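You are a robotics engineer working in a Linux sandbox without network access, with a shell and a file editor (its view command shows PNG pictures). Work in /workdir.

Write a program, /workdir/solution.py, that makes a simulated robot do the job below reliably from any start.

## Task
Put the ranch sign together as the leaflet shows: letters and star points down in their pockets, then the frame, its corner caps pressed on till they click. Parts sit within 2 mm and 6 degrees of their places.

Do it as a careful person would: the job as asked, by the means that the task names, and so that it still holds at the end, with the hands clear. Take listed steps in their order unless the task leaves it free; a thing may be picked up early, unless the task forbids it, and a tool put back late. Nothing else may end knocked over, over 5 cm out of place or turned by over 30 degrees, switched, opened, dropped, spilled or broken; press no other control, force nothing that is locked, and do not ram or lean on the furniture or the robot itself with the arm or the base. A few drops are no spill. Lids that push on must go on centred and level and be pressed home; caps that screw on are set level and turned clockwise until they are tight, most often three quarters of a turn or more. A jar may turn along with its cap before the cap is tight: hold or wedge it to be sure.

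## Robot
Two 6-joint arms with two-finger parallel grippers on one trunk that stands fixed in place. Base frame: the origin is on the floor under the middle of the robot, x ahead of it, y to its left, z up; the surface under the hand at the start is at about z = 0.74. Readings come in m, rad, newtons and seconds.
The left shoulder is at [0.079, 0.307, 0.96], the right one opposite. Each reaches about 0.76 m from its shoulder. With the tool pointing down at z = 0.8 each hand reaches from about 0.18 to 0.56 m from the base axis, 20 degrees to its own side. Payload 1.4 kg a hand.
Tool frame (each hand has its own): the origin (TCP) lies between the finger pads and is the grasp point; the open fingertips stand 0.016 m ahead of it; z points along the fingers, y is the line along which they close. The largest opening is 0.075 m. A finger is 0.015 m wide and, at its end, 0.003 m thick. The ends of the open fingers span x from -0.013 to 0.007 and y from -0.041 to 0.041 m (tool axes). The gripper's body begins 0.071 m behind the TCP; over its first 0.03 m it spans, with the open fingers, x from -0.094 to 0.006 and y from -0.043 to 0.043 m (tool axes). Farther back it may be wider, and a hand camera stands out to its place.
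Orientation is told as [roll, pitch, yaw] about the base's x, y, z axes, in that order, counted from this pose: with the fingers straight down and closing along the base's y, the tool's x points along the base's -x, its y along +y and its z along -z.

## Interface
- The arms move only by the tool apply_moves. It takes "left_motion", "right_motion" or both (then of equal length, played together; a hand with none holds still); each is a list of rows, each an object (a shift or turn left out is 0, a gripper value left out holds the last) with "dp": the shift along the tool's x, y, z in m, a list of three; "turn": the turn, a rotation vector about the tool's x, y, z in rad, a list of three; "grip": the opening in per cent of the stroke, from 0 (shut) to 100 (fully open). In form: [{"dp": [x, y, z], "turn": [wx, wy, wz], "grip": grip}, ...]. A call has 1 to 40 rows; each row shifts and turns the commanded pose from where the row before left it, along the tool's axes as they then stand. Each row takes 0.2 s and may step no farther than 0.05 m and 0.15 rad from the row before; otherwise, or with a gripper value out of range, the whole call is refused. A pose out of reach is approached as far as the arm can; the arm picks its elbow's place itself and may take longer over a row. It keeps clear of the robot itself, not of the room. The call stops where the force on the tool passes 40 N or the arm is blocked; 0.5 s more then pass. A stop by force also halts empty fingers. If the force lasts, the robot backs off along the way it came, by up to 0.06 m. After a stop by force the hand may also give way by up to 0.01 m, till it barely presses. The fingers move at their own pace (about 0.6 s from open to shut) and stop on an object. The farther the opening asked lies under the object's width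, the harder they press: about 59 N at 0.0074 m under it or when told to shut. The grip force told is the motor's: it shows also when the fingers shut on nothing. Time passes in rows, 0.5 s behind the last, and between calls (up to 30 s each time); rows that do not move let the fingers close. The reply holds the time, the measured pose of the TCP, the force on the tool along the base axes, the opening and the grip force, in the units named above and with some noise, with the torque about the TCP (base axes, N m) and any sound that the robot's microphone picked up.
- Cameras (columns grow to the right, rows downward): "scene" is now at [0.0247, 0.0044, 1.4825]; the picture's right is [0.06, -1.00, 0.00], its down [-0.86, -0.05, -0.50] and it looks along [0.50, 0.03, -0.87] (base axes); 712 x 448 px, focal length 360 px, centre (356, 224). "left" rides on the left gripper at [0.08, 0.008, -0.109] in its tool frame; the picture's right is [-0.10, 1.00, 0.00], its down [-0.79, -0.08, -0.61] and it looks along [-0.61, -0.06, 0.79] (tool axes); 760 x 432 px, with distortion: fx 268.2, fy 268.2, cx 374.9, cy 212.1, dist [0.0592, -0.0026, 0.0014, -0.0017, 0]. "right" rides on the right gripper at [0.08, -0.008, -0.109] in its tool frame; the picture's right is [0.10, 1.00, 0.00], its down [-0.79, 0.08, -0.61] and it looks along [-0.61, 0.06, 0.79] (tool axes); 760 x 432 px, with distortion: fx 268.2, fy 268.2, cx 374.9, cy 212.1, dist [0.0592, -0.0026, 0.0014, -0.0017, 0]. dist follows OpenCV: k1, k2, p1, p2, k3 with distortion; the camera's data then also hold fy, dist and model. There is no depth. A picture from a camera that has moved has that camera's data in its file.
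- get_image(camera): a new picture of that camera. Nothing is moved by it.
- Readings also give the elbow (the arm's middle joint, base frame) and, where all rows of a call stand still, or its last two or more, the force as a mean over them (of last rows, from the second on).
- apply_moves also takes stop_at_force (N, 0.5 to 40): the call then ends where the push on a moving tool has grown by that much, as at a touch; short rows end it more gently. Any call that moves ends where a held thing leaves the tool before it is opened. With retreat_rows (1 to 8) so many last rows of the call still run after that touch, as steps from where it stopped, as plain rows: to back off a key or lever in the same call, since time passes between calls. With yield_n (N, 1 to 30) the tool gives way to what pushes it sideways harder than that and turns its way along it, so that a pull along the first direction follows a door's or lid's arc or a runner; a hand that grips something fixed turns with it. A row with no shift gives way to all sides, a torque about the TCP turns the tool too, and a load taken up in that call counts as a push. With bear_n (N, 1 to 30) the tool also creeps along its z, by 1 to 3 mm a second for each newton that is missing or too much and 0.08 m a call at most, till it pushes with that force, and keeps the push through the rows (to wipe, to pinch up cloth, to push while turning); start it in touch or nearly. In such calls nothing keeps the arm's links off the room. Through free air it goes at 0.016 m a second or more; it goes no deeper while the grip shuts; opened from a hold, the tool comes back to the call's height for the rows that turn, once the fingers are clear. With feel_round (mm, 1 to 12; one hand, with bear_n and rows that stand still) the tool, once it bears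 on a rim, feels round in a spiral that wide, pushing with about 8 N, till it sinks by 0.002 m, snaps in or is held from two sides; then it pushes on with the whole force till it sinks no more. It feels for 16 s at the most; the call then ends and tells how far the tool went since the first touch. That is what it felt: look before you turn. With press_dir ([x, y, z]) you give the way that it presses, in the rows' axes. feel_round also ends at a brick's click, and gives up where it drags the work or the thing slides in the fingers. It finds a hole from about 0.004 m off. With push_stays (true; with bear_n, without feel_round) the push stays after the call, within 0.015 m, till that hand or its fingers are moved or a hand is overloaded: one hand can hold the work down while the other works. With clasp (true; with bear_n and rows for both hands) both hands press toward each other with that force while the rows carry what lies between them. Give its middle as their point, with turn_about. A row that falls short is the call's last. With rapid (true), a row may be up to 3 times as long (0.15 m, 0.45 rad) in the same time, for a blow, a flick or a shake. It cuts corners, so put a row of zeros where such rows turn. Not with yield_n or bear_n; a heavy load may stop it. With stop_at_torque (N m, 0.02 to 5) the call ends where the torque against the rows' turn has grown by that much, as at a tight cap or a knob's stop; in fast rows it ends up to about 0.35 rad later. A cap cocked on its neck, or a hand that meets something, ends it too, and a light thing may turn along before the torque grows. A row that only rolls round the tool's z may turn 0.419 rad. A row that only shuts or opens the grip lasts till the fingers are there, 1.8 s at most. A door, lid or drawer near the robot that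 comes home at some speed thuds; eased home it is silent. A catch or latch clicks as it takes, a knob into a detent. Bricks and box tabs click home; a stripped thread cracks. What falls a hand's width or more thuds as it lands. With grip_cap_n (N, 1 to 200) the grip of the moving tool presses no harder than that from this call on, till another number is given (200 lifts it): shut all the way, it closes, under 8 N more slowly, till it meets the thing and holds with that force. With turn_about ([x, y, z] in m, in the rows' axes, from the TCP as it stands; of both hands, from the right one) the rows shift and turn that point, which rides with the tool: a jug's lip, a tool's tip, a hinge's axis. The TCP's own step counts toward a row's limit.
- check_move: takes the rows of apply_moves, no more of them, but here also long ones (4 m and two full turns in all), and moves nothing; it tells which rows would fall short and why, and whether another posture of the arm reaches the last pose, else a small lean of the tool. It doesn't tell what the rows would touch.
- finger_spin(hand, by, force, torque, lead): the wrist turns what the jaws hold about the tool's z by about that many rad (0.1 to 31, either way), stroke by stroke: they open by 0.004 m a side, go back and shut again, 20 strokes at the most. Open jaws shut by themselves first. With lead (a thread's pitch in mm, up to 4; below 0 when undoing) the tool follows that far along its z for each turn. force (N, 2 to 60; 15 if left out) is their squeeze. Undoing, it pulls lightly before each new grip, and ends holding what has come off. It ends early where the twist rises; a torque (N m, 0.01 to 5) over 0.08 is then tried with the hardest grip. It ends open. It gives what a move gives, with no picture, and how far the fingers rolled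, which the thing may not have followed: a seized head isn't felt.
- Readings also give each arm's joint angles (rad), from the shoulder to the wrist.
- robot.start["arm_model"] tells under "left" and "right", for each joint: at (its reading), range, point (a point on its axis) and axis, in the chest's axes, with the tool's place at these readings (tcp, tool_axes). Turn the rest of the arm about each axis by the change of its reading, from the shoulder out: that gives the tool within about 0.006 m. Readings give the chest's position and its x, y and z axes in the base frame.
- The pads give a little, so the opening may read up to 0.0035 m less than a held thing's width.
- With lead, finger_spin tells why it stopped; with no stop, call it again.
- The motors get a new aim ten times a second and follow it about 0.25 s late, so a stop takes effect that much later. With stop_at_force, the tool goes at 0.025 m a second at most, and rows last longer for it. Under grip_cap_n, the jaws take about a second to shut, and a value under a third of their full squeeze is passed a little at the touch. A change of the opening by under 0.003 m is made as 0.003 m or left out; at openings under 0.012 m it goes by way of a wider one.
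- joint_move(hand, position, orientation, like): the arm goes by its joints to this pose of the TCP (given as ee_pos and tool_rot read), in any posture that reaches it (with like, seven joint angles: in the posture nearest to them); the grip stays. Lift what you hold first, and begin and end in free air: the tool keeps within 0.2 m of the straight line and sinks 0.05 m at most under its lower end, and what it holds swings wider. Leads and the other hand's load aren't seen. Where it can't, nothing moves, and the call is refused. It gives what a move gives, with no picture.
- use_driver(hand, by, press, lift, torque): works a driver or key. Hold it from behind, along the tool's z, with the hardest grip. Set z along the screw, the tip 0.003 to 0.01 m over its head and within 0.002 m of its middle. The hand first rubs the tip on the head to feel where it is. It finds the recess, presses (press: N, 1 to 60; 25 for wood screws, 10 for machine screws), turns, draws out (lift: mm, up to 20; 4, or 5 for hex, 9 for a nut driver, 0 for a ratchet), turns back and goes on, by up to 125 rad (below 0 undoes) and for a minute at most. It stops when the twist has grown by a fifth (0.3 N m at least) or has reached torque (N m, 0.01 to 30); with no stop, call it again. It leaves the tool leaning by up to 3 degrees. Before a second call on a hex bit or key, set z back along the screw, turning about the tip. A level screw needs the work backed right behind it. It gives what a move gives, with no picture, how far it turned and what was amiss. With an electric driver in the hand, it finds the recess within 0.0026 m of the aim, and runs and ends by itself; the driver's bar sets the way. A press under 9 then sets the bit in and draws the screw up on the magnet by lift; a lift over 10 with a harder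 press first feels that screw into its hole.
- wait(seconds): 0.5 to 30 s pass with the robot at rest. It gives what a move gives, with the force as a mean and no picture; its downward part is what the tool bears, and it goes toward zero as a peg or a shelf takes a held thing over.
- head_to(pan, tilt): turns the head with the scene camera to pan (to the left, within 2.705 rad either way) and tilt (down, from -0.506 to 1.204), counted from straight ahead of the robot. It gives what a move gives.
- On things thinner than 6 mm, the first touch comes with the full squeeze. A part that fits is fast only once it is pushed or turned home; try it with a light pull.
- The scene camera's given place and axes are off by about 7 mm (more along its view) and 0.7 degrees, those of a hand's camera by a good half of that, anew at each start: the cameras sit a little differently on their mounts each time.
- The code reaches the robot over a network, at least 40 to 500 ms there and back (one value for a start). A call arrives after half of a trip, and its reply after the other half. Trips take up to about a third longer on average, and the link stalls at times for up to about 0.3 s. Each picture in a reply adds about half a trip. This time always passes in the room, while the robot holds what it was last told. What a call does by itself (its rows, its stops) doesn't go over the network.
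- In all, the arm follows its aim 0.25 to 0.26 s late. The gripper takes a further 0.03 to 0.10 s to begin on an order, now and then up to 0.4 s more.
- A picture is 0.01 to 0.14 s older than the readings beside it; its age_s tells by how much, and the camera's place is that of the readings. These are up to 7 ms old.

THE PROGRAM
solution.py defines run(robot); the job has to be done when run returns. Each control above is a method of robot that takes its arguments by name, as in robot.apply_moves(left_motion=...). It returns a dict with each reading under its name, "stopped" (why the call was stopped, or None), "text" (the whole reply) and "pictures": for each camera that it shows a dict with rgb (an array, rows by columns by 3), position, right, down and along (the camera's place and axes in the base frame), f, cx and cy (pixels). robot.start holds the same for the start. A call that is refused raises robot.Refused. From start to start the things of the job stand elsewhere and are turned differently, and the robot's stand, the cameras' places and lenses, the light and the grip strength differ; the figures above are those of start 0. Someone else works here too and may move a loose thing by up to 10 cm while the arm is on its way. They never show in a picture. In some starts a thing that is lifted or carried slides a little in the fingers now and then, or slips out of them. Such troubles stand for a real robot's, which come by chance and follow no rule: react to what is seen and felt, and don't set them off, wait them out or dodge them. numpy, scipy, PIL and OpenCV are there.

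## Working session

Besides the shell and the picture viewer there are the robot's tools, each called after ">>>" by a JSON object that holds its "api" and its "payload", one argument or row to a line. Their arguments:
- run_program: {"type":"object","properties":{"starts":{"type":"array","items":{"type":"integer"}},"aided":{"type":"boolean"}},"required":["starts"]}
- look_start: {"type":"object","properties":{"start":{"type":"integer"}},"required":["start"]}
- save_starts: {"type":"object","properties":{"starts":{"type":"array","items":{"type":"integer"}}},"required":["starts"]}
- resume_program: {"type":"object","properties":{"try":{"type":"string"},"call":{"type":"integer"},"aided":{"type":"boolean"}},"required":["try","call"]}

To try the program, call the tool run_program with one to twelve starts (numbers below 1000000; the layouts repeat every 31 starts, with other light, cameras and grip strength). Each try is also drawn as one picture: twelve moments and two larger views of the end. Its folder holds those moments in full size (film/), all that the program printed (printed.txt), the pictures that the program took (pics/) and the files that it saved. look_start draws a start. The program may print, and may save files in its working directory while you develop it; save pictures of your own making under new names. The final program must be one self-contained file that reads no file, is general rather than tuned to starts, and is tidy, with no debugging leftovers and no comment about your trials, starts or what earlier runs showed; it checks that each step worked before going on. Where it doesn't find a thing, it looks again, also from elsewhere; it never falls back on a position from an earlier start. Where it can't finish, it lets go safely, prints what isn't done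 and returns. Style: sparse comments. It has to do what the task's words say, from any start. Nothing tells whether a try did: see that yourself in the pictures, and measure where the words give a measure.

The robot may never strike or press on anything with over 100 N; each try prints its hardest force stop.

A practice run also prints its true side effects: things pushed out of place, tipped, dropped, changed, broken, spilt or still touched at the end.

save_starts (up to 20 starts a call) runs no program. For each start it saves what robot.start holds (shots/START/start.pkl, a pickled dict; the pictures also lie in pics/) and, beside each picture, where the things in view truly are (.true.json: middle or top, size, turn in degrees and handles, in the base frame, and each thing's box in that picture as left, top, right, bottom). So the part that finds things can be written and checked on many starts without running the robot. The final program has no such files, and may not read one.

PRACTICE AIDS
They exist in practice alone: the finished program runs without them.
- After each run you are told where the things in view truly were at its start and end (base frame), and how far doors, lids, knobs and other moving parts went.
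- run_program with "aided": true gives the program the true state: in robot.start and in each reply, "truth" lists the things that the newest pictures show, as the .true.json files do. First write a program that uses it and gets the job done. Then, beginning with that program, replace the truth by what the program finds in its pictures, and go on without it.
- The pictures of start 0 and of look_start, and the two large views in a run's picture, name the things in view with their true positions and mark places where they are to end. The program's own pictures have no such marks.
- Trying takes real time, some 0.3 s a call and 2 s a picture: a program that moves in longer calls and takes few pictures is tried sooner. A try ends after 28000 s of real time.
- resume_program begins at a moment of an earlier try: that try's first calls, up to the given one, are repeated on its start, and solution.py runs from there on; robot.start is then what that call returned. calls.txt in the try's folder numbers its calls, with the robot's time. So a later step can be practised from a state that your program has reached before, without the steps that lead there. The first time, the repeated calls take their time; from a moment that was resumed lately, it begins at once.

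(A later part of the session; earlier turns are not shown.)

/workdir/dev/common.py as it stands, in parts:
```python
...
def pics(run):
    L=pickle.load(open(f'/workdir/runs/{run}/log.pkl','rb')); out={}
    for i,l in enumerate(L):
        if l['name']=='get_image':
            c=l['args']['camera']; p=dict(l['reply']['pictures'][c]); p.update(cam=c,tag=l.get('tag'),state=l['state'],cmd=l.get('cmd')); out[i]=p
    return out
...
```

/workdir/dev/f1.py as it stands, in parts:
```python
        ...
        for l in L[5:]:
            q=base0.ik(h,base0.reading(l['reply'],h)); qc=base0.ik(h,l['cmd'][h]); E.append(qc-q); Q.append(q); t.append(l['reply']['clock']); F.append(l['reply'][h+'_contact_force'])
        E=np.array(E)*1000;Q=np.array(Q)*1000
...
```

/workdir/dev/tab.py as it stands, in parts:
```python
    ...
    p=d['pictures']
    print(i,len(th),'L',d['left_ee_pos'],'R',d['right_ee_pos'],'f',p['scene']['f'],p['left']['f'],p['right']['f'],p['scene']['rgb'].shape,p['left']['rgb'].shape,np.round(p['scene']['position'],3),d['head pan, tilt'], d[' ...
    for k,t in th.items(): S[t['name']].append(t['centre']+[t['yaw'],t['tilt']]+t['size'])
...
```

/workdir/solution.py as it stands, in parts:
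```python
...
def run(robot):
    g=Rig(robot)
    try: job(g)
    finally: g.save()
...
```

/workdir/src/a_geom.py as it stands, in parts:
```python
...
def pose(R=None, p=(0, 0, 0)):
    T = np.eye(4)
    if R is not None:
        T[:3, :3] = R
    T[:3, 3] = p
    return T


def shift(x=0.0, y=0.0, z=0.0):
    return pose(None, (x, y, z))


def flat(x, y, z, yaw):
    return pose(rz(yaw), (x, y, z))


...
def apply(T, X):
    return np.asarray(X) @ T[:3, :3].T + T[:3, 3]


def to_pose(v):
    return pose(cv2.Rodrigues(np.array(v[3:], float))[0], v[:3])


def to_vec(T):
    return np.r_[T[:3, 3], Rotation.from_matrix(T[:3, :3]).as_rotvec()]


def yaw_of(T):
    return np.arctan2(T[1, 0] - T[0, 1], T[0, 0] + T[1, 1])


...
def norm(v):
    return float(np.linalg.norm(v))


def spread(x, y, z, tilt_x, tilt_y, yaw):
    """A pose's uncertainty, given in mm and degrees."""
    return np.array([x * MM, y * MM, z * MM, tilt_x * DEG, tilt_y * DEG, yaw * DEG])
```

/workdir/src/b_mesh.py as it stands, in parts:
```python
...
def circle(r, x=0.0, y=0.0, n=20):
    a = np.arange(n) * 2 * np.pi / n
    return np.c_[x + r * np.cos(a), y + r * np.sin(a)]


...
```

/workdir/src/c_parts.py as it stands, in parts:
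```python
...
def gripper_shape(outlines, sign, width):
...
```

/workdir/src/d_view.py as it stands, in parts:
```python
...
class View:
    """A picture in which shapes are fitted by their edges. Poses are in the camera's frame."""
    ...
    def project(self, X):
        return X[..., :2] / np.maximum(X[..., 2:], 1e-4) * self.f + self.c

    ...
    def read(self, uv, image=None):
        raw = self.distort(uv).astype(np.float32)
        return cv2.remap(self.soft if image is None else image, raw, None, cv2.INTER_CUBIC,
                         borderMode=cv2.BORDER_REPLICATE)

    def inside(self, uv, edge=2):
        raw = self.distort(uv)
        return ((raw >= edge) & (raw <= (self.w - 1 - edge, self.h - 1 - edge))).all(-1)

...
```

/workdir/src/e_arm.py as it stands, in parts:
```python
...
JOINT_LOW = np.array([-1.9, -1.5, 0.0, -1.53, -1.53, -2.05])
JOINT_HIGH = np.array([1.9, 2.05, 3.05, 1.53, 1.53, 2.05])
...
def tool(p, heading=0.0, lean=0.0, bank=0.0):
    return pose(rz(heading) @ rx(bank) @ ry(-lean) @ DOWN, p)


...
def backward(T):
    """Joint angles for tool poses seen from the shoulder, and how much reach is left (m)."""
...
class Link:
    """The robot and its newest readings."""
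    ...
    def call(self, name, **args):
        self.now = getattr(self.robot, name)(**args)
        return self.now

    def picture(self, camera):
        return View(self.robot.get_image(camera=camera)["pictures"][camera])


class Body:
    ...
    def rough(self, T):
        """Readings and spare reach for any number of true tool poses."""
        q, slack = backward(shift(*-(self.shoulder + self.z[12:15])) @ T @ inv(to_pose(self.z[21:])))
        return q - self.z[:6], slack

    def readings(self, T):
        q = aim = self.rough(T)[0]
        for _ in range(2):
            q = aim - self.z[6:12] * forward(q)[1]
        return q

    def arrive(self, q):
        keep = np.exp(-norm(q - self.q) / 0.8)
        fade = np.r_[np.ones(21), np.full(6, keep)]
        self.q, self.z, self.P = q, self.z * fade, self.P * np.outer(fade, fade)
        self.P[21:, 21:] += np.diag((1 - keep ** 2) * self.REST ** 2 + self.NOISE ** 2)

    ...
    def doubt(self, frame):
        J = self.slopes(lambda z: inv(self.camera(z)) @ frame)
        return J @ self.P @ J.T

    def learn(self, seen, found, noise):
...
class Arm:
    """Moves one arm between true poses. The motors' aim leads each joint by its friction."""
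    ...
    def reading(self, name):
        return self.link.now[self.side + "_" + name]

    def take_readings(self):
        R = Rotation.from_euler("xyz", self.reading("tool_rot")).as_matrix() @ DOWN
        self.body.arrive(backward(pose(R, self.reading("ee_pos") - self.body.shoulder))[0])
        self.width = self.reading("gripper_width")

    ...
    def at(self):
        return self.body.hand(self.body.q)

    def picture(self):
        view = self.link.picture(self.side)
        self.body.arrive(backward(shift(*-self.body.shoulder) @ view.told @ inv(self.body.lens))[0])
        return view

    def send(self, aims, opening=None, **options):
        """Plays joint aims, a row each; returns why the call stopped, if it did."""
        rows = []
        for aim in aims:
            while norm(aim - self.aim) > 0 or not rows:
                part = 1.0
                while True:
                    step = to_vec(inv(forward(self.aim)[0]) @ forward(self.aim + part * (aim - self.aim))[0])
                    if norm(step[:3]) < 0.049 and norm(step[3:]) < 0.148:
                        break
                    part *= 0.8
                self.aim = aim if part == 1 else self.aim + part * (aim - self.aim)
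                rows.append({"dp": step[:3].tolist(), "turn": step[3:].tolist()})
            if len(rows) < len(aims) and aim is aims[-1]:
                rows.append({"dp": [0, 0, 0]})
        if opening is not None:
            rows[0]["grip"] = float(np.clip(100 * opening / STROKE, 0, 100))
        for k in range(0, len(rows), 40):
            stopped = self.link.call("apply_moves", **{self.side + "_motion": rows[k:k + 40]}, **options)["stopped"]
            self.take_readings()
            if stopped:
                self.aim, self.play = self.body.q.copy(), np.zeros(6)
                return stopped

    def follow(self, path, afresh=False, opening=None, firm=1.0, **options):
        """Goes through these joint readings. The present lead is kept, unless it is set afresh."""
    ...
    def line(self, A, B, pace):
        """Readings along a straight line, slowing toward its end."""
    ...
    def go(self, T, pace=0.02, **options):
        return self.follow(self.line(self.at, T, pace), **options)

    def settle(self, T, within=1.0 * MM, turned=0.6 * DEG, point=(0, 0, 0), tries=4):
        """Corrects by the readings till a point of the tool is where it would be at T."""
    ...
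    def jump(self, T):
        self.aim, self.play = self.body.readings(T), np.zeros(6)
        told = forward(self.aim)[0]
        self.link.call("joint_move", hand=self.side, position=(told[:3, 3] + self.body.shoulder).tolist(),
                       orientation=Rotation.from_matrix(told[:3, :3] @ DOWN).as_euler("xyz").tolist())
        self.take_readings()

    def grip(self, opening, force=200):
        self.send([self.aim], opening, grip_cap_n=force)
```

View /workdir/view/a.png

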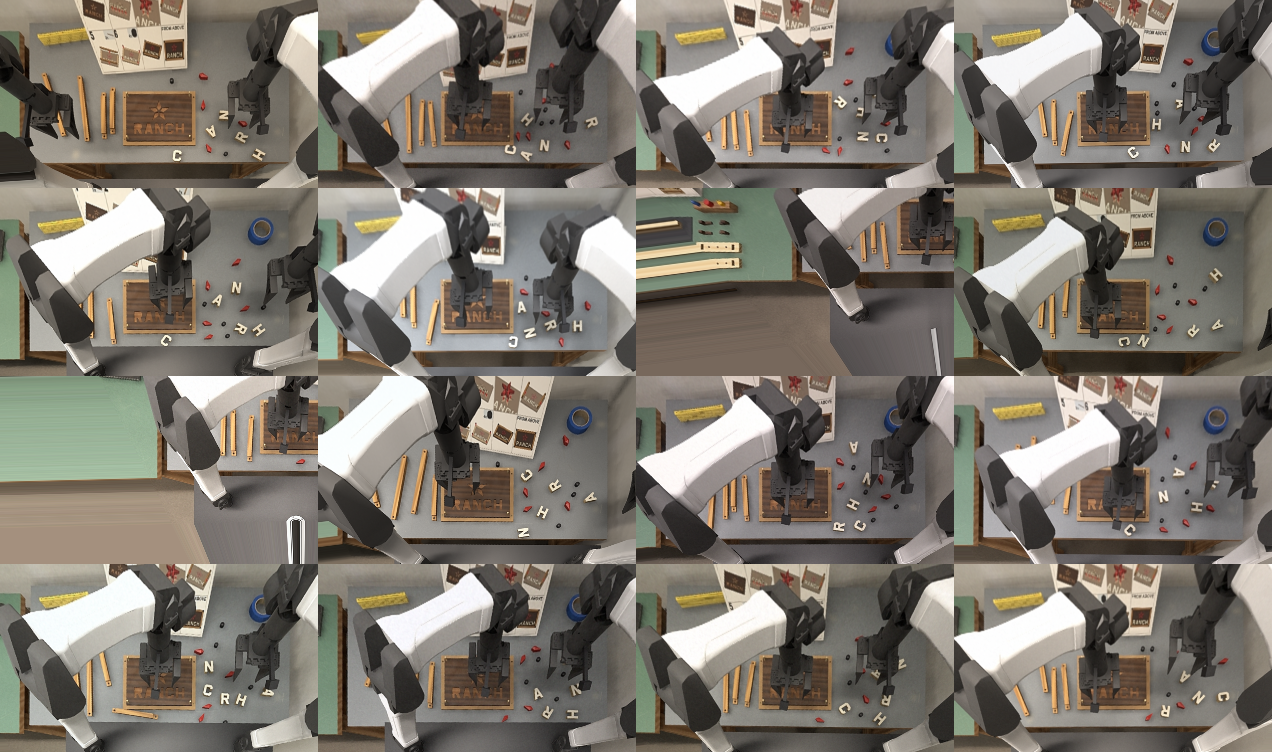

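```bash
cd /workdir; cat > src/f_bench.py <<'EOF'


# ---------------------------------------------------------------- what lies where

class Part:
    def __init__(self, kind, T):
        self.kind, self.T, self.place = kind, T, None

    def __str__(self):
        return "letter " + self.kind.name if self.kind in LETTER_KINDS else self.kind.name


def adjoint(T):
    """Carries a small shift and turn from the frame T to the frame that T is given in."""
    R, (x, y, z) = T[:3, :3], T[:3, 3]
    return np.block([[R, np.array([[0, -z, y], [z, 0, -x], [-y, x, 0]]) @ R], [np.zeros((3, 3)), R]])


def level(T, z=None):
    return flat(T[0, 3], T[1, 3], T[2, 3] if z is None else z, yaw_of(T))


class Bench:
    """The board and the parts, in a frame that the board defines and that is close to the base frame."""

    def __init__(self, board):
        self.board, self.parts, self.leaflet = board, [], None

    def goal(self, kind, place):
        return self.board @ kind.places[place]

    def placed(self, kind):
        return {p.place: p for p in self.parts if p.kind is kind and p.place is not None}

    def floor(self, xy):
        u, v = np.abs(apply(inv(self.board), (xy[0], xy[1], 0))[:2])
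        return FACE_Z if u < 0.160 and v < 0.114 else TABLE_Z

    def scenery(self, camera, without=()):
        """Shapes in painting order as (shape, pose in the camera's frame, part); True stands for the board."""
        eye, back = camera[:3, 3], inv(camera)
        rank = {SHORT: 1, LONG: 2, CAP: 4}
        rows = [(-1, 0, BOARD, self.board, True)]
        for p in self.parts:
            if p not in without:
                rows.append((0 if p.place is None else rank.get(p.kind, 0), -norm(p.T[:3, 3] - eye),
                             p.kind.shape, p.T, p))
        for x, y in PINS:
            foot = 16 if int(y < 0) in self.placed(LONG) else 8 if int(x < 0) in self.placed(SHORT) else 0
            rows.append((3, 0, PIN[foot], self.board @ shift(x * MM, y * MM), True))
        return [(shape, back @ T, owner) for _, _, shape, T, owner in sorted(rows, key=lambda r: r[:2])]


class Sight:
    """A picture of a hand's camera, with all that is expected in it."""

    def __init__(self, bench, arm, view=None):
        self.bench, self.arm, self.body = bench, arm, arm.body
        self.view = view or arm.picture()
        self.hand = [gripper_shape(outlines, arm.sign, arm.width) for outlines in (FINGERS, PALM)]

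    def expected(self, camera):
        arm, hand = self.arm, inv(self.body.mount())
        rows = self.bench.scenery(camera, [arm.held]) + [(self.hand[0], hand, arm)]
        if arm.held:
            rows.append((arm.held.kind.shape, hand @ arm.grasp, arm.held))
        return [r for r in rows + [(self.hand[1], hand, arm)]
                if r[2] is arm or self.view.inside(self.view.project(apply(r[1], r[0].V)), -150).any()]

    def fit(self, owners, frame, cov, reaches, gap=3.0, camera=None):
        rows = self.expected(self.body.camera() if camera is None else camera)
        moving = [k for k, r in enumerate(rows) if any(r[2] is o for o in owners)]
        if not moving:
            return Fit(frame)
        return self.view.fit([r[:2] for r in rows], moving, frame, cov, reaches, gap)

    def own_hand(self):
        """Learns where the lens sits from the gripper's outline."""
        body, hand = self.body, inv(self.body.mount())
        fit = self.view.fit([(shape, hand) for shape in self.hand], [0, 1], np.eye(4),
                            spread(2.5, 2.5, 4, 0.3, 0.3, 0.3), (24, 10, 3, 2))
        if fit.share > 0.5:
            seen = body.mount()
            noise = fit.cov + np.diag(spread(0.2, 0.2, 0.4, 0.06, 0.06, 0.06) ** 2)
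            body.learn(lambda z: inv(body.mount(z)) @ seen, fit.T, noise)
        return fit.share > 0.5

    def board(self, tries=2):
        """Finds the board and learns from it where the arm is."""
        body, board = self.body, self.bench.board
        owners = [True] + [p for p in self.bench.parts if p.place is not None]
        cov = 2 * body.doubt(board) + np.diag(spread(0.5, 0.5, 0.5, 0.1, 0.1, 0.1) ** 2)
        root, rng, best = np.linalg.cholesky(cov), np.random.default_rng(1), Fit(None)
        unsure = np.sqrt(np.trace(cov[:3, :3])) > 0.008
        for k in range(tries):
            frame = inv(body.camera()) @ board @ to_pose(0.6 * (k > 0) * root @ rng.standard_normal(6))
            reaches = (40, 20, 8, 3, 2) if unsure else (20, 8, 3, 2) if k else (8, 3, 2)
            fit = self.fit(owners, frame, cov * (1 + 3 * (k > 0)), reaches, 4.0, board @ inv(frame))
            if fit.share > best.share and fit.count > 80:
                best = fit
            if best.share > 0.55:
                break
        if best.share > 0.42:
            self.board_fit = best
            body.learn(lambda z: inv(body.camera(z)) @ board, best.T, 2 * best.cov)
        return best.share > 0.42

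    def lying(self, part, loose=6.0, turn=6.0):
        """Fits a part that stands on the table or the board; its pose is given as this arm sees it."""
        camera = self.body.camera()
        sigma = spread(loose, loose, 0.2, 0.1, 0.1, turn if part.kind.period else 0.01)
        frame = inv(camera) @ part.T
        reach = int(np.clip(2.5 * loose * MM * self.view.f / max(frame[2, 3], 0.1) + turn / 2, 6, 36))
        fit = self.fit([part], frame, sigma, (reach, 8, 3, 2)[int(reach < 12):], 2.0)
        fit.T = camera @ fit.T
        return fit

    def in_hand(self, sigma, reaches=(8, 3, 2)):
        """Fits the held part; its pose is given in the tool's frame."""
        mount = self.body.mount()
        fit = self.fit([self.arm.held], inv(mount) @ self.arm.grasp, sigma, reaches, 2.0)
        fit.T = mount @ fit.T
        return fit
EOF
cat > dev/c1.py <<'EOF'
from common import *
class FakeLink:
    def __init__(s,p): s.now=p['state']
def feed(arm,p):
    arm.link.now=p['state']; arm.width=arm.reading('gripper_width'); v=View(p)
    arm.body.arrive(backward(shift(*-arm.body.shoulder)@v.told@inv(arm.body.lens))[0]); return v
if __name__=='__main__':
  for run,bx,by in(('005_start0',.485,.1),('006_start0',.485,.1),('006_start4',.385,.05)):
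    P={i:p for i,p in pics(run).items() if p['tag']=='board' and not(run[2]=='5' and i>47)}
    bench=Bench(flat(bx+.005,by-.008,FACE_Z,-np.pi/2)); o=[]
    for i,p in P.items():
        arm=Arm(FakeLink(p),p['cam']); s=Sight(bench,arm,feed(arm,p)); t=time.time(); h=s.own_hand(); ok=s.board(8); o.append(f'{i}:{int(h)}{s.board_fit.share if ok else 0:.2f}/{time.time()-t:.1f}')
    print(run,*o); arm=None
    for i,p in P.items():
        first=arm is None; arm=arm or Arm(FakeLink(p),p['cam']); s=Sight(bench,arm,feed(arm,p)); t=time.time()
        if first: s.own_hand()
        a=arm.at; ok=s.board(8); d=arm.at
        print(i,ok and round(s.board_fit.share,2),((d[:3,3]-a[:3,3])*1e3).round(1),(to_vec(inv(a)@d)[3:]/DEG).round(2),round(time.time()-t,2))
    print((arm.body.z*1000).round(1))
EOF
python dev/c1.py
```

```text
005_start0 5:10.81/0.4 7:10.82/0.4 9:10.83/0.3 11:10.84/0.4 13:10.84/0.4 15:10.81/0.5 17:10.78/0.4 19:10.76/0.4 21:10.86/0.3 23:10.67/0.3 25:10.62/0.2 27:10.83/0.3 29:10.86/0.4 31:10.67/0.3 33:10.50/1.3 35:10.89/0.3 37:10.85/0.3 39:10.71/0.2 41:10.90/0.2 43:10.00/0.1 45:10.88/0.3 47:10.94/0.3
5 0.81 [ 8.  -3.2  2.4] [-1.31  1.58  0.98] 0.34
7 0.83 [-5.3  0.6 -4.1] [-0.34  1.    0.17] 0.16
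9 0.83 [-1.6 -1.6  2.9] [ 0.34 -0.46  0.03] 0.14
11 0.84 [2.6 2.1 1.2] [-0.03 -0.27 -0.16] 0.17
13 0.84 [2.1 0.4 0.7] [ 0.02 -0.15 -0.04] 0.18
15 0.82 [-3.4  0.8 -1. ] [ 0.07 -0.2   0.25] 0.2
17 0.78 [-2.6 -1.3 -0.9] [ 0.1   0.04 -0.11] 0.16
19 0.76 [1.7 2.5 0.9] [-0.04 -0.25  0.01] 0.18
21 0.86 [ 0.3 -4.3  0.6] [0.27 0.16 0.07] 0.11
23 0.68 [0.8 2.3 2.1] [ 0.01 -0.18 -0.17] 0.11
25 0.62 [-0.2 -2.3 -0.5] [ 0.02  0.06 -0.04] 0.09
27 0.83 [2.4 1.6 0.3] [-0.67  0.07 -0.18] 0.14
29 0.86 [-0.1  2.1 -1.2] [-0.1   0.24 -0.04] 0.17
31 0.67 [-1.3 -1.3 -0.4] [0.31 0.21 0.15] 0.13
33 0.5 [ 0.8 -1.1  1.7] [ 0.19  0.14 -0.12] 0.89
35 0.88 [ 1.2 -2.4 -1.1] [ 0.2  -0.37  0.14] 0.12
37 0.85 [ 0.3 -0.5 -1. ] [0.16 0.01 0.02] 0.13
39 0.8 [ 0.8 -2.1  0.6] [0.2  0.22 0.15] 0.06
41 0.9 [ 0.6 -1.7 -0. ] [ 0.25 -0.38  0.06] 0.09
43 False [0. 0. 0.] [0. 0. 0.] 0.01
45 0.88 [-0.4  0.3 -0.5] [-0.19 -0.08 -0.16] 0.13
47 0.93 [-0.4 -1.3 -0.7] [ 0.13 -0.26  0.06] 0.12
[ -2.7 -14.    8.   41.9   6.4  14.8   0.    1.1   0.7  10.8   4.    8.   18.3  -9.1  -1.5  -0.5   0.8   1.    5.    1.7  -6.1   0.3  -1.    0.5   1.5  -4.4   0.5]
006_start0 55:10.85/0.3 57:10.67/0.3 59:10.75/0.4 61:10.83/0.4 63:10.71/0.4 65:10.77/0.3 67:10.81/0.3 69:10.94/0.3 71:10.89/0.3 73:10.96/0.3 75:10.96/0.3
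55 0.85 [  7.  -10.2   3.6] [ 0.27  1.37 -0.17] 0.32
57 0.69 [ 0.7 -1.4 -3.5] [-0.18 -0.52 -0.  ] 0.17
59 0.74 [-1.  0.  0.] [-0.28  0.25 -0.09] 0.19
61 0.83 [-0.1 -0.3  0.5] [ 0.16 -0.04  0.16] 0.19
63 0.71 [-0.1 -1.5 -0.5] [-0.04  0.09  0.09] 0.16
65 0.77 [-0.3  1.   0.1] [-0.05  0.03 -0.1 ] 0.16
67 0.81 [0.7 0.3 1. ] [-0.23 -0.46 -0.11] 0.16
69 0.94 [ 0.1  0.1 -1.3] [ 0.39 -0.12  0.19] 0.13
71 0.88 [0.1 2.  0.8] [-0.17  0.02 -0.32] 0.13
73 0.96 [-0.1  0.2  0.1] [ 0.11  0.08 -0.14] 0.12
75 0.96 [-0.2  0.1  0.3] [-0.06 -0.11 -0.15] 0.11
[-10.5   5.   -7.8  26.1   2.6 -14.6   0.    0.5   0.8   8.5   9.2   8.    8.2  -5.    0.4  -1.8   3.1  -5.2  -2.9  -2.1   1.1  -0.3   0.3  -0.3  -0.3  -0.8  -4.4]
006_start4 67:10.93/0.4 69:10.93/0.4 71:10.88/0.3 73:10.76/0.4 75:10.81/0.4 77:10.91/0.3 79:10.86/0.4 81:10.86/0.4 83:10.91/0.3 85:10.94/0.3 87:10.62/0.3
67 0.93 [  9.2 -11.5  -3. ] [ 2.83 -0.95 -1.74] 0.42
69 0.93 [-0.2  1.3  1.8] [-0.27 -0.39 -0.08] 0.17
71 0.88 [-1.4  1.7  0.4] [ 0.09  0.16 -0.37] 0.14
73 0.76 [ 0.2 -3.7  0.1] [0.01 0.01 0.22] 0.15
75 0.8 [-0.7 -0.4 -0.2] [-0.02 -0.06  0.02] 0.16
77 0.9 [2.3 8.1 0.4] [-0.05  0.07 -0.14] 0.14
79 0.86 [-1.3  2.8  0.4] [-0.31  0.04  0.07] 0.16
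81 0.86 [0.4 0.1 0. ] [-0.03 -0.04  0.02] 0.15
83 0.91 [-1.1 -0.4 -1.7] [0.15 0.03 0.28] 0.12
85 0.93 [ 0.1 -0.2 -0.9] [ 0.08  0.03 -0.  ] 0.12
87 0.58 [-0.5 -0.3 -0.6] [ 0.18  0.07 -0.02] 0.11
[ 16.   16.5 -19.6  24.  -49.4 -14.5   0.    0.    1.   15.1  15.9   8.4   9.3  -7.4  -1.3   3.9   1.9  -5.8   8.2   0.5  -7.1   0.6   0.4   0.8   3.7   0.9   1.1]
```

```bash
cd /workdir; cat > src/h_plan.py <<'EOF'


# ---------------------------------------------------------------- grasps

PAD = np.array([(6.3, 15.5), (-4.5, 15.5), (-17.5, 1.6), (-52, -41), (6.3, -41)])
LEANS = (-15, 0, 10, 20, 28, 35, 41, 46)
RISE = 0.045


def hand_points():
    """Points on the hand (tool axes), and the way each goes as the jaws open."""
    points = []
    for z in (15.5, 11, 6, 0, -8, -18, -30, -45, -60):
        back = np.interp(-z, -PAD[1:4, 1], PAD[1:4, 0])
        thick = np.interp(-z, (-15.5, 12, 54), (2.8, 7.4, 25))
        points += [(x, way * t, z, way) for x in np.linspace(back, 6.3, 4) for t in (0, thick) for way in (-1, 1)]
    points += [(x, y, z, 0) for x in (-94, -45, 6) for y in (-50, 0, 50) for z in (-68, -120)]
    points += [(x, y, z, 0) for x in (66, 98) for y in (-24, 0, 24) for z in (-102, -130)]
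    points += [(35, y, -125, 0) for y in (-15, 15)]
    points = np.array(points, float)
    return points[:, :3] * MM, np.outer(points[:, 3], (0, 0.5, 0))


HAND_POINTS, HAND_OPENS = hand_points()


class Grasp:
    """A way to hold a part: the tool's pose in the part's frame, from figures in mm and degrees."""

    def __init__(self, x, y, heading, width, tip, top, lean, bank, cost):
        self.lean, self.bank, self.width = lean * DEG, bank * DEG, width * MM
        ahead, up = ((PAD * (-1, 1)) @ rz(-self.lean)[:2, :2] * (1, -1)).T
        low = up.min()
        cut = [ahead[k - 1] + (ahead[k] - ahead[k - 1]) * (h - up[k - 1]) / (up[k] - up[k - 1])
               for h in [low + 0.55 * (top - tip)] for k in range(len(up)) if (up[k] > h) != (up[k - 1] > h)]
        height = tip + abs(np.sin(self.bank)) * (width / 2 + 3)
        self.T = (flat(x * MM, y * MM, height * MM, heading * DEG) @ pose(rx(self.bank))
                  @ tool((-np.mean(cut) * MM, 0, -low * MM), 0, self.lean))
        self.cost = cost + (lean / 40) ** 2 + abs(bank) / 4


def grasp_table(pinches, tip, top, banks=(0,)):
    return [Grasp(x, y, heading + turn, width, tip, top, lean, bank, cost) for x, y, heading, width, cost in pinches
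            for turn in (0, 180) for lean in LEANS for bank in banks]


UPRIGHTS = [(0, 0, 90, 40, 0), (14.5, 0, 0, 52, 0.6), (-14.5, 0, 0, 52, 0.6)]
GRASPS = {kind: grasp_table(pinches, 7.5, 18) for kind, pinches in zip(LETTER_KINDS, (
    [(-1, 10, 90, 38, 0.2), (-14.5, 0, 0, 52, 0.6)], [(0, -24, 90, 42, 0.5)], UPRIGHTS,
    [(0, 13, 90, 40, 0.4), (0, -13, 90, 40, 0.4), (0, 0, 0, 52, 0)], UPRIGHTS))}
GRASPS[STAR] = grasp_table([(0, -6, 90, 21.5, 0)], 7.5, 17)


def hull(points):
    return points[cv2.convexHull(np.float32(points), returnPoints=False)[:, 0]]


class Block:
    """A convex upright obstacle."""

    def __init__(self, corners, top):
        P = hull(np.array(corners, float))
        n = (np.roll(P, -1, 0) - P)[:, ::-1] * (1, -1)
        self.normals = n / np.linalg.norm(n, axis=1, keepdims=True)
        self.offsets, self.top = (self.normals * P).sum(1), top
        self.middle = P.mean(0)
        self.radius = np.linalg.norm(P - self.middle, axis=1).max()

    def beside(self, X):
        return (X[..., :2] @ self.normals.T - self.offsets).max(-1)

    def gap(self, X):
        return np.maximum(self.beside(X), X[..., 2] - self.top)


def outline_at(outline, T):
    return outline @ T[:2, :2].T + T[:2, 3]


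def blocks_of(bench, without=()):
    B = bench.board
    blocks = [Block(outline_at(box(179, 133) * MM, B), FACE_Z - 0.008),
              Block(outline_at(box(160, 114) * MM, B), FACE_Z - 0.001),
              Block(box(0.165, 0.43), 0.895)]
    blocks += [Block(outline_at(circle(4, x, y, 8) * MM, B), FACE_Z + PIN_TOP * MM) for x, y in PINS]
    blocks += [Block(outline_at(p.kind.outline, p.T), p.T[2, 3] + p.kind.height)
               for p in bench.parts if p not in without]
    return blocks + bench.others


def room(blocks, T, opening):
    """The hand's clearance at T; what isn't a fingertip is held to a wider berth."""
    X = apply(T, HAND_POINTS + HAND_OPENS * opening)
    berth = np.where(HAND_POINTS[:, 2] < -0.02, 0.005, 0)
    gap = X[:, 2] - TABLE_Z + 0.002
    for block in blocks:
        if norm(block.middle - T[:2, 3]) < block.radius + 0.18:
            gap = np.minimum(gap, block.gap(X))
    return (gap - berth).min()


def strain(arm, T):
    """What it costs the arm to work at these tool poses; infinite where it can't."""
    cost = 0
    for lift in (0, RISE):
        q, slack = arm.body.rough(shift(z=lift) @ T)
        margin = np.minimum(q - JOINT_LOW, JOINT_HIGH - q).min(-1)
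        cost = cost + np.where((slack < 0.005) | (margin < 0.05), np.inf,
                               np.maximum(1 - slack / 0.04, 0) ** 2 + np.maximum(1 - margin / 0.25, 0) ** 2)
    return cost


def twins(kind, T):
    """The poses in which the part looks the same."""
    turns = np.arange(0, 2 * np.pi - 1e-6, kind.period or 15 * DEG)
    return np.array([T @ pose(rz(a)) for a in turns])
EOF
sed -i 's/self.board, self.parts, self.leaflet = board, \[\], None/self.board, self.parts, self.others = board, [], []/' src/f_bench.py
cat >> src/e_arm.py <<'EOF'

    def travel(self, T, ceiling, opening=None):
        """Rises, swings over by the joints, clear of the ceiling height, and comes down at T."""
        body = self.body
        points = HAND_POINTS
        if self.held:
            points = np.vstack([points, apply(self.grasp, self.held.kind.shape.V)])

        def lifted(A, extra=0.0):
            return shift(z=max(0.0, ceiling + extra - apply(A, points)[:, 2].min())) @ A

        here = self.at
        start, end = lifted(here), lifted(T)
        a, b = body.readings(start), body.readings(end)
        n = int(np.ceil(max(norm(start[:3, 3] - end[:3, 3]) / 0.04, np.abs(b - a).max() / 0.12,
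                            norm(to_vec(inv(start) @ end)[3:]) / 0.13, 1)))
        path = self.line(here, start, 0.025) if start[2, 3] > here[2, 3] + MM else []
        for s in np.arange(1, n + 1) / n:
            path.append(body.readings(lifted(body.hand(a + (b - a) * s))))
        if end[2, 3] > T[2, 3] + MM:
            path += self.line(end, T, 0.025)
        else:
            path.insert(-1, 0.3 * path[-2] + 0.7 * path[-1] if len(path) > 1 else path[-1])
        return self.follow(path, True, opening)
EOF
cat > dev/rig.py <<'EOF'
from common import *
class Logged:
    def __init__(s,robot):
        s.robot,s.log,s.t0,s.tag=robot,[],time.time(),''; s.start=robot.start; s.Refused=robot.Refused; s.extra=lambda:None
    def __getattr__(s,name):
        def f(**k):
            r=getattr(s.robot,name)(**k)
            s.log.append(dict(name=name,args=k,reply=r,tag=s.tag,extra=s.extra()))
            if r.get('stopped'): print('   STOP',r['stopped'][:150])
            if r.get('sound'): print('   SOUND',r['sound'])
            return r
        return f
    def save(s):
        pickle.dump(s.log,open('log.pkl','wb')); print('real',round(time.time()-s.t0),'cpu',round(time.process_time()))
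NAMES={'wooden %s letter'%k.name.lower():k for k in LETTER_KINDS}; NAMES.update({'star point':STAR,'short frame rail':SHORT,'long frame rail':LONG,'corner cap':CAP})
def rectify(v,cam,z,x0,x1,y0,y1,cell):
    X,Y=np.meshgrid(np.arange(x0,x1,cell),np.arange(y0,y1,cell))
    P=apply(inv(cam),np.stack([X,Y,np.full(X.shape,z)],-1)); uv=v.project(P)
    return v.read(uv),v.inside(uv)&(P[...,2]>0)
PARK={'left':tool([.2,.5,.95],0.9),'right':tool([.26,-.38,.95],-.3)}
def mmdeg(T): return (to_vec(T)/spread(1,1,1,1,1,1)).round(2)
def setup(robot,sides=('right',)):
    link=Link(robot); arms={h:Arm(link,h) for h in PARK}
    for h in arms: arms[h].jump(PARK[h])
    link.call('head_to',pan=0.,tilt=.95); v=link.picture('scene'); cam=v.told
    im,ok=rectify(v,cam,FACE_Z,.25,.75,-.25,.45,.004)
    r,g,b=np.moveaxis(im,-1,0); m=((r>1.3*b)&(r>1.12*g)&ok).astype('f4')
    sc=cv2.blur(m,(66,89),borderType=0); j,i=np.unravel_index(sc.argmax(),sc.shape)
    bench=Bench(flat(round((.25+i*.004-.385)/.05)*.05+.385,round((-.25+j*.004)/.05)*.05,FACE_Z,-np.pi/2))
    for t in robot.start['truth']:
        k=NAMES[t['name']]; bench.parts.append(Part(k,flat(*t['centre'][:2],TABLE_Z,t['yaw']*DEG)))
    print('board',bench.board[:3,3])
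    for h in sides:
        arm=arms[h]; d=bench.board[:2,3]-arm.body.shoulder[:2]; a=np.arctan2(d[1],d[0]); D=norm(d); first=True
        for rad,z,dh,lean in((min(D-.12,.42),.89,0,0),(min(D-.05,.47),.84,.7*arm.sign,0),(min(D,.58),.83,0,.55),(min(D-.05,.47),.84,-.7*arm.sign,0)):
            T=tool([*(arm.body.shoulder[:2]+rad*d/D),z],a+dh,lean); arm.travel(T,.80)
            s=Sight(bench,arm)
            if first: print('hand',s.own_hand()); first=False
            A=arm.at; ok=s.board(8); print('cal',ok and round(s.board_fit.share,2),mmdeg(inv(A)@arm.at))
    return link,arms,bench
def direct(arm,bench,part,place,grasps=None):
    blocks=blocks_of(bench,[part]); out=[]
    for g in grasps or GRASPS[part.kind]:
        for P in twins(part.kind,part.T):
            c=g.cost+strain(arm,P@g.T)+(strain(arm,bench.goal(part.kind,place)@g.T) if place is not None else 0)
            if np.isfinite(c): out.append((c,len(out),g,P))
    for c,_,g,P in sorted(out):
        if room(blocks,P@g.T,g.width+.012)>.002 and (place is None or room(blocks,bench.goal(part.kind,place)@g.T,g.width+.005)>.001): return c,g,P
def pick(arm,bench,part,g,P,force=200,spare=.012):
    part.T=P; arm.travel(shift(z=RISE)@P@g.T,.795,g.width+spare)
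    s=Sight(bench,arm); b=s.board(1); f=s.lying(part); print('pick',part,'lean',round(g.lean/DEG),'board',b,round(f.share,2),mmdeg(inv(P)@f.T))
    part.T=f.T; T=f.T@g.T
    arm.go(T,.015); e=mmdeg(inv(f.T)@arm.at@inv(g.T)); ok=arm.settle(T,1.2*MM,1*DEG); print('  down',e,ok,mmdeg(inv(f.T)@arm.at@inv(g.T)))
    arm.grip(0,force); arm.held=part; arm.grasp=inv(arm.at)@f.T
    arm.go(shift(z=.02)@arm.at); s=Sight(bench,arm); f=s.in_hand(spread(3,3,1.5,1.5,1.5,4),(16,8,3,2))
    print('  held',arm.width,round(f.share,2),mmdeg(inv(arm.grasp)@f.T)); arm.grasp=f.T
def measure(arm,bench,G,sig=spread(.7,.7,.7,.5,.5,1)):
    s=Sight(bench,arm); b=s.board(2); f=s.in_hand(sig); slip=mmdeg(inv(arm.grasp)@f.T); arm.grasp=f.T
    E=inv(G)@arm.at@arm.grasp
    return E,f'{mmdeg(E)} b{s.board_fit.share if b else 0:.2f} p{f.share:.2f} slip {abs(slip[:3]).max():.1f}/{abs(slip[3:]).max():.1f}'
EOF
cat > solution.py <<'EOF'
import sys; sys.path.insert(0,'/workdir/dev')
from rig import *
def run(robot):
    g=Logged(robot)
    try: job(g)
    finally: g.save()
def job(robot):
    link,arms,bench=setup(robot); arm=arms['right']
    n=0
    for part in list(bench.parts):
        if part.kind not in LETTER_KINDS: continue
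        d=direct(arm,bench,part,0)
        if d is None: continue
        c,g,P=d; pick(arm,bench,part,g,P); G=bench.goal(part.kind,0)@shift(z=POCKET*MM)
        arm.travel(G@shift(z=.012)@inv(arm.grasp),.795)
        for rep in range(3):
            E,s=measure(arm,bench,G); print('hover',s)
            ok=arm.settle(G@shift(z=.004)@inv(arm.grasp),.7*MM,.5*DEG,arm.grasp[:3,3],6)
            E,s=measure(arm,bench,G); print('near',ok,s,link.now['clock'])
            if rep==0:
                for k in range(3):
                    arm.go(shift(z=-.005)@arm.at); print('   step',mmdeg(inv(G)@arm.at@arm.grasp),arm.reading('contact_force'))
            else:
                down=(arm.at[:3,:3].T@[0,0,-1]).tolist()
                r=link.call('apply_moves',right_motion=[dict(dp=[0,0,0])]*3,bear_n=10,feel_round=3,press_dir=down)
                print('   ',r['text'][r['text'].index('head pan'):].split('\n')[1:],r['text'][:r['text'].index('clock')]); arm.take_readings(); arm.aim=arm.body.q.copy(); arm.play*=0
            E,s=measure(arm,bench,G); print('down',s,link.now['clock'],arm.reading('contact_force'))
            if rep<2: arm.go(shift(z=.016)@arm.at,afresh=True)
        arm.grip(g.width+.006); part.T=arm.at@arm.grasp; arm.held=None
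        arm.go(shift(z=.04)@arm.at,afresh=True)
        n+=1
        if n==2: break
EOF
```

```text
(no output)
```

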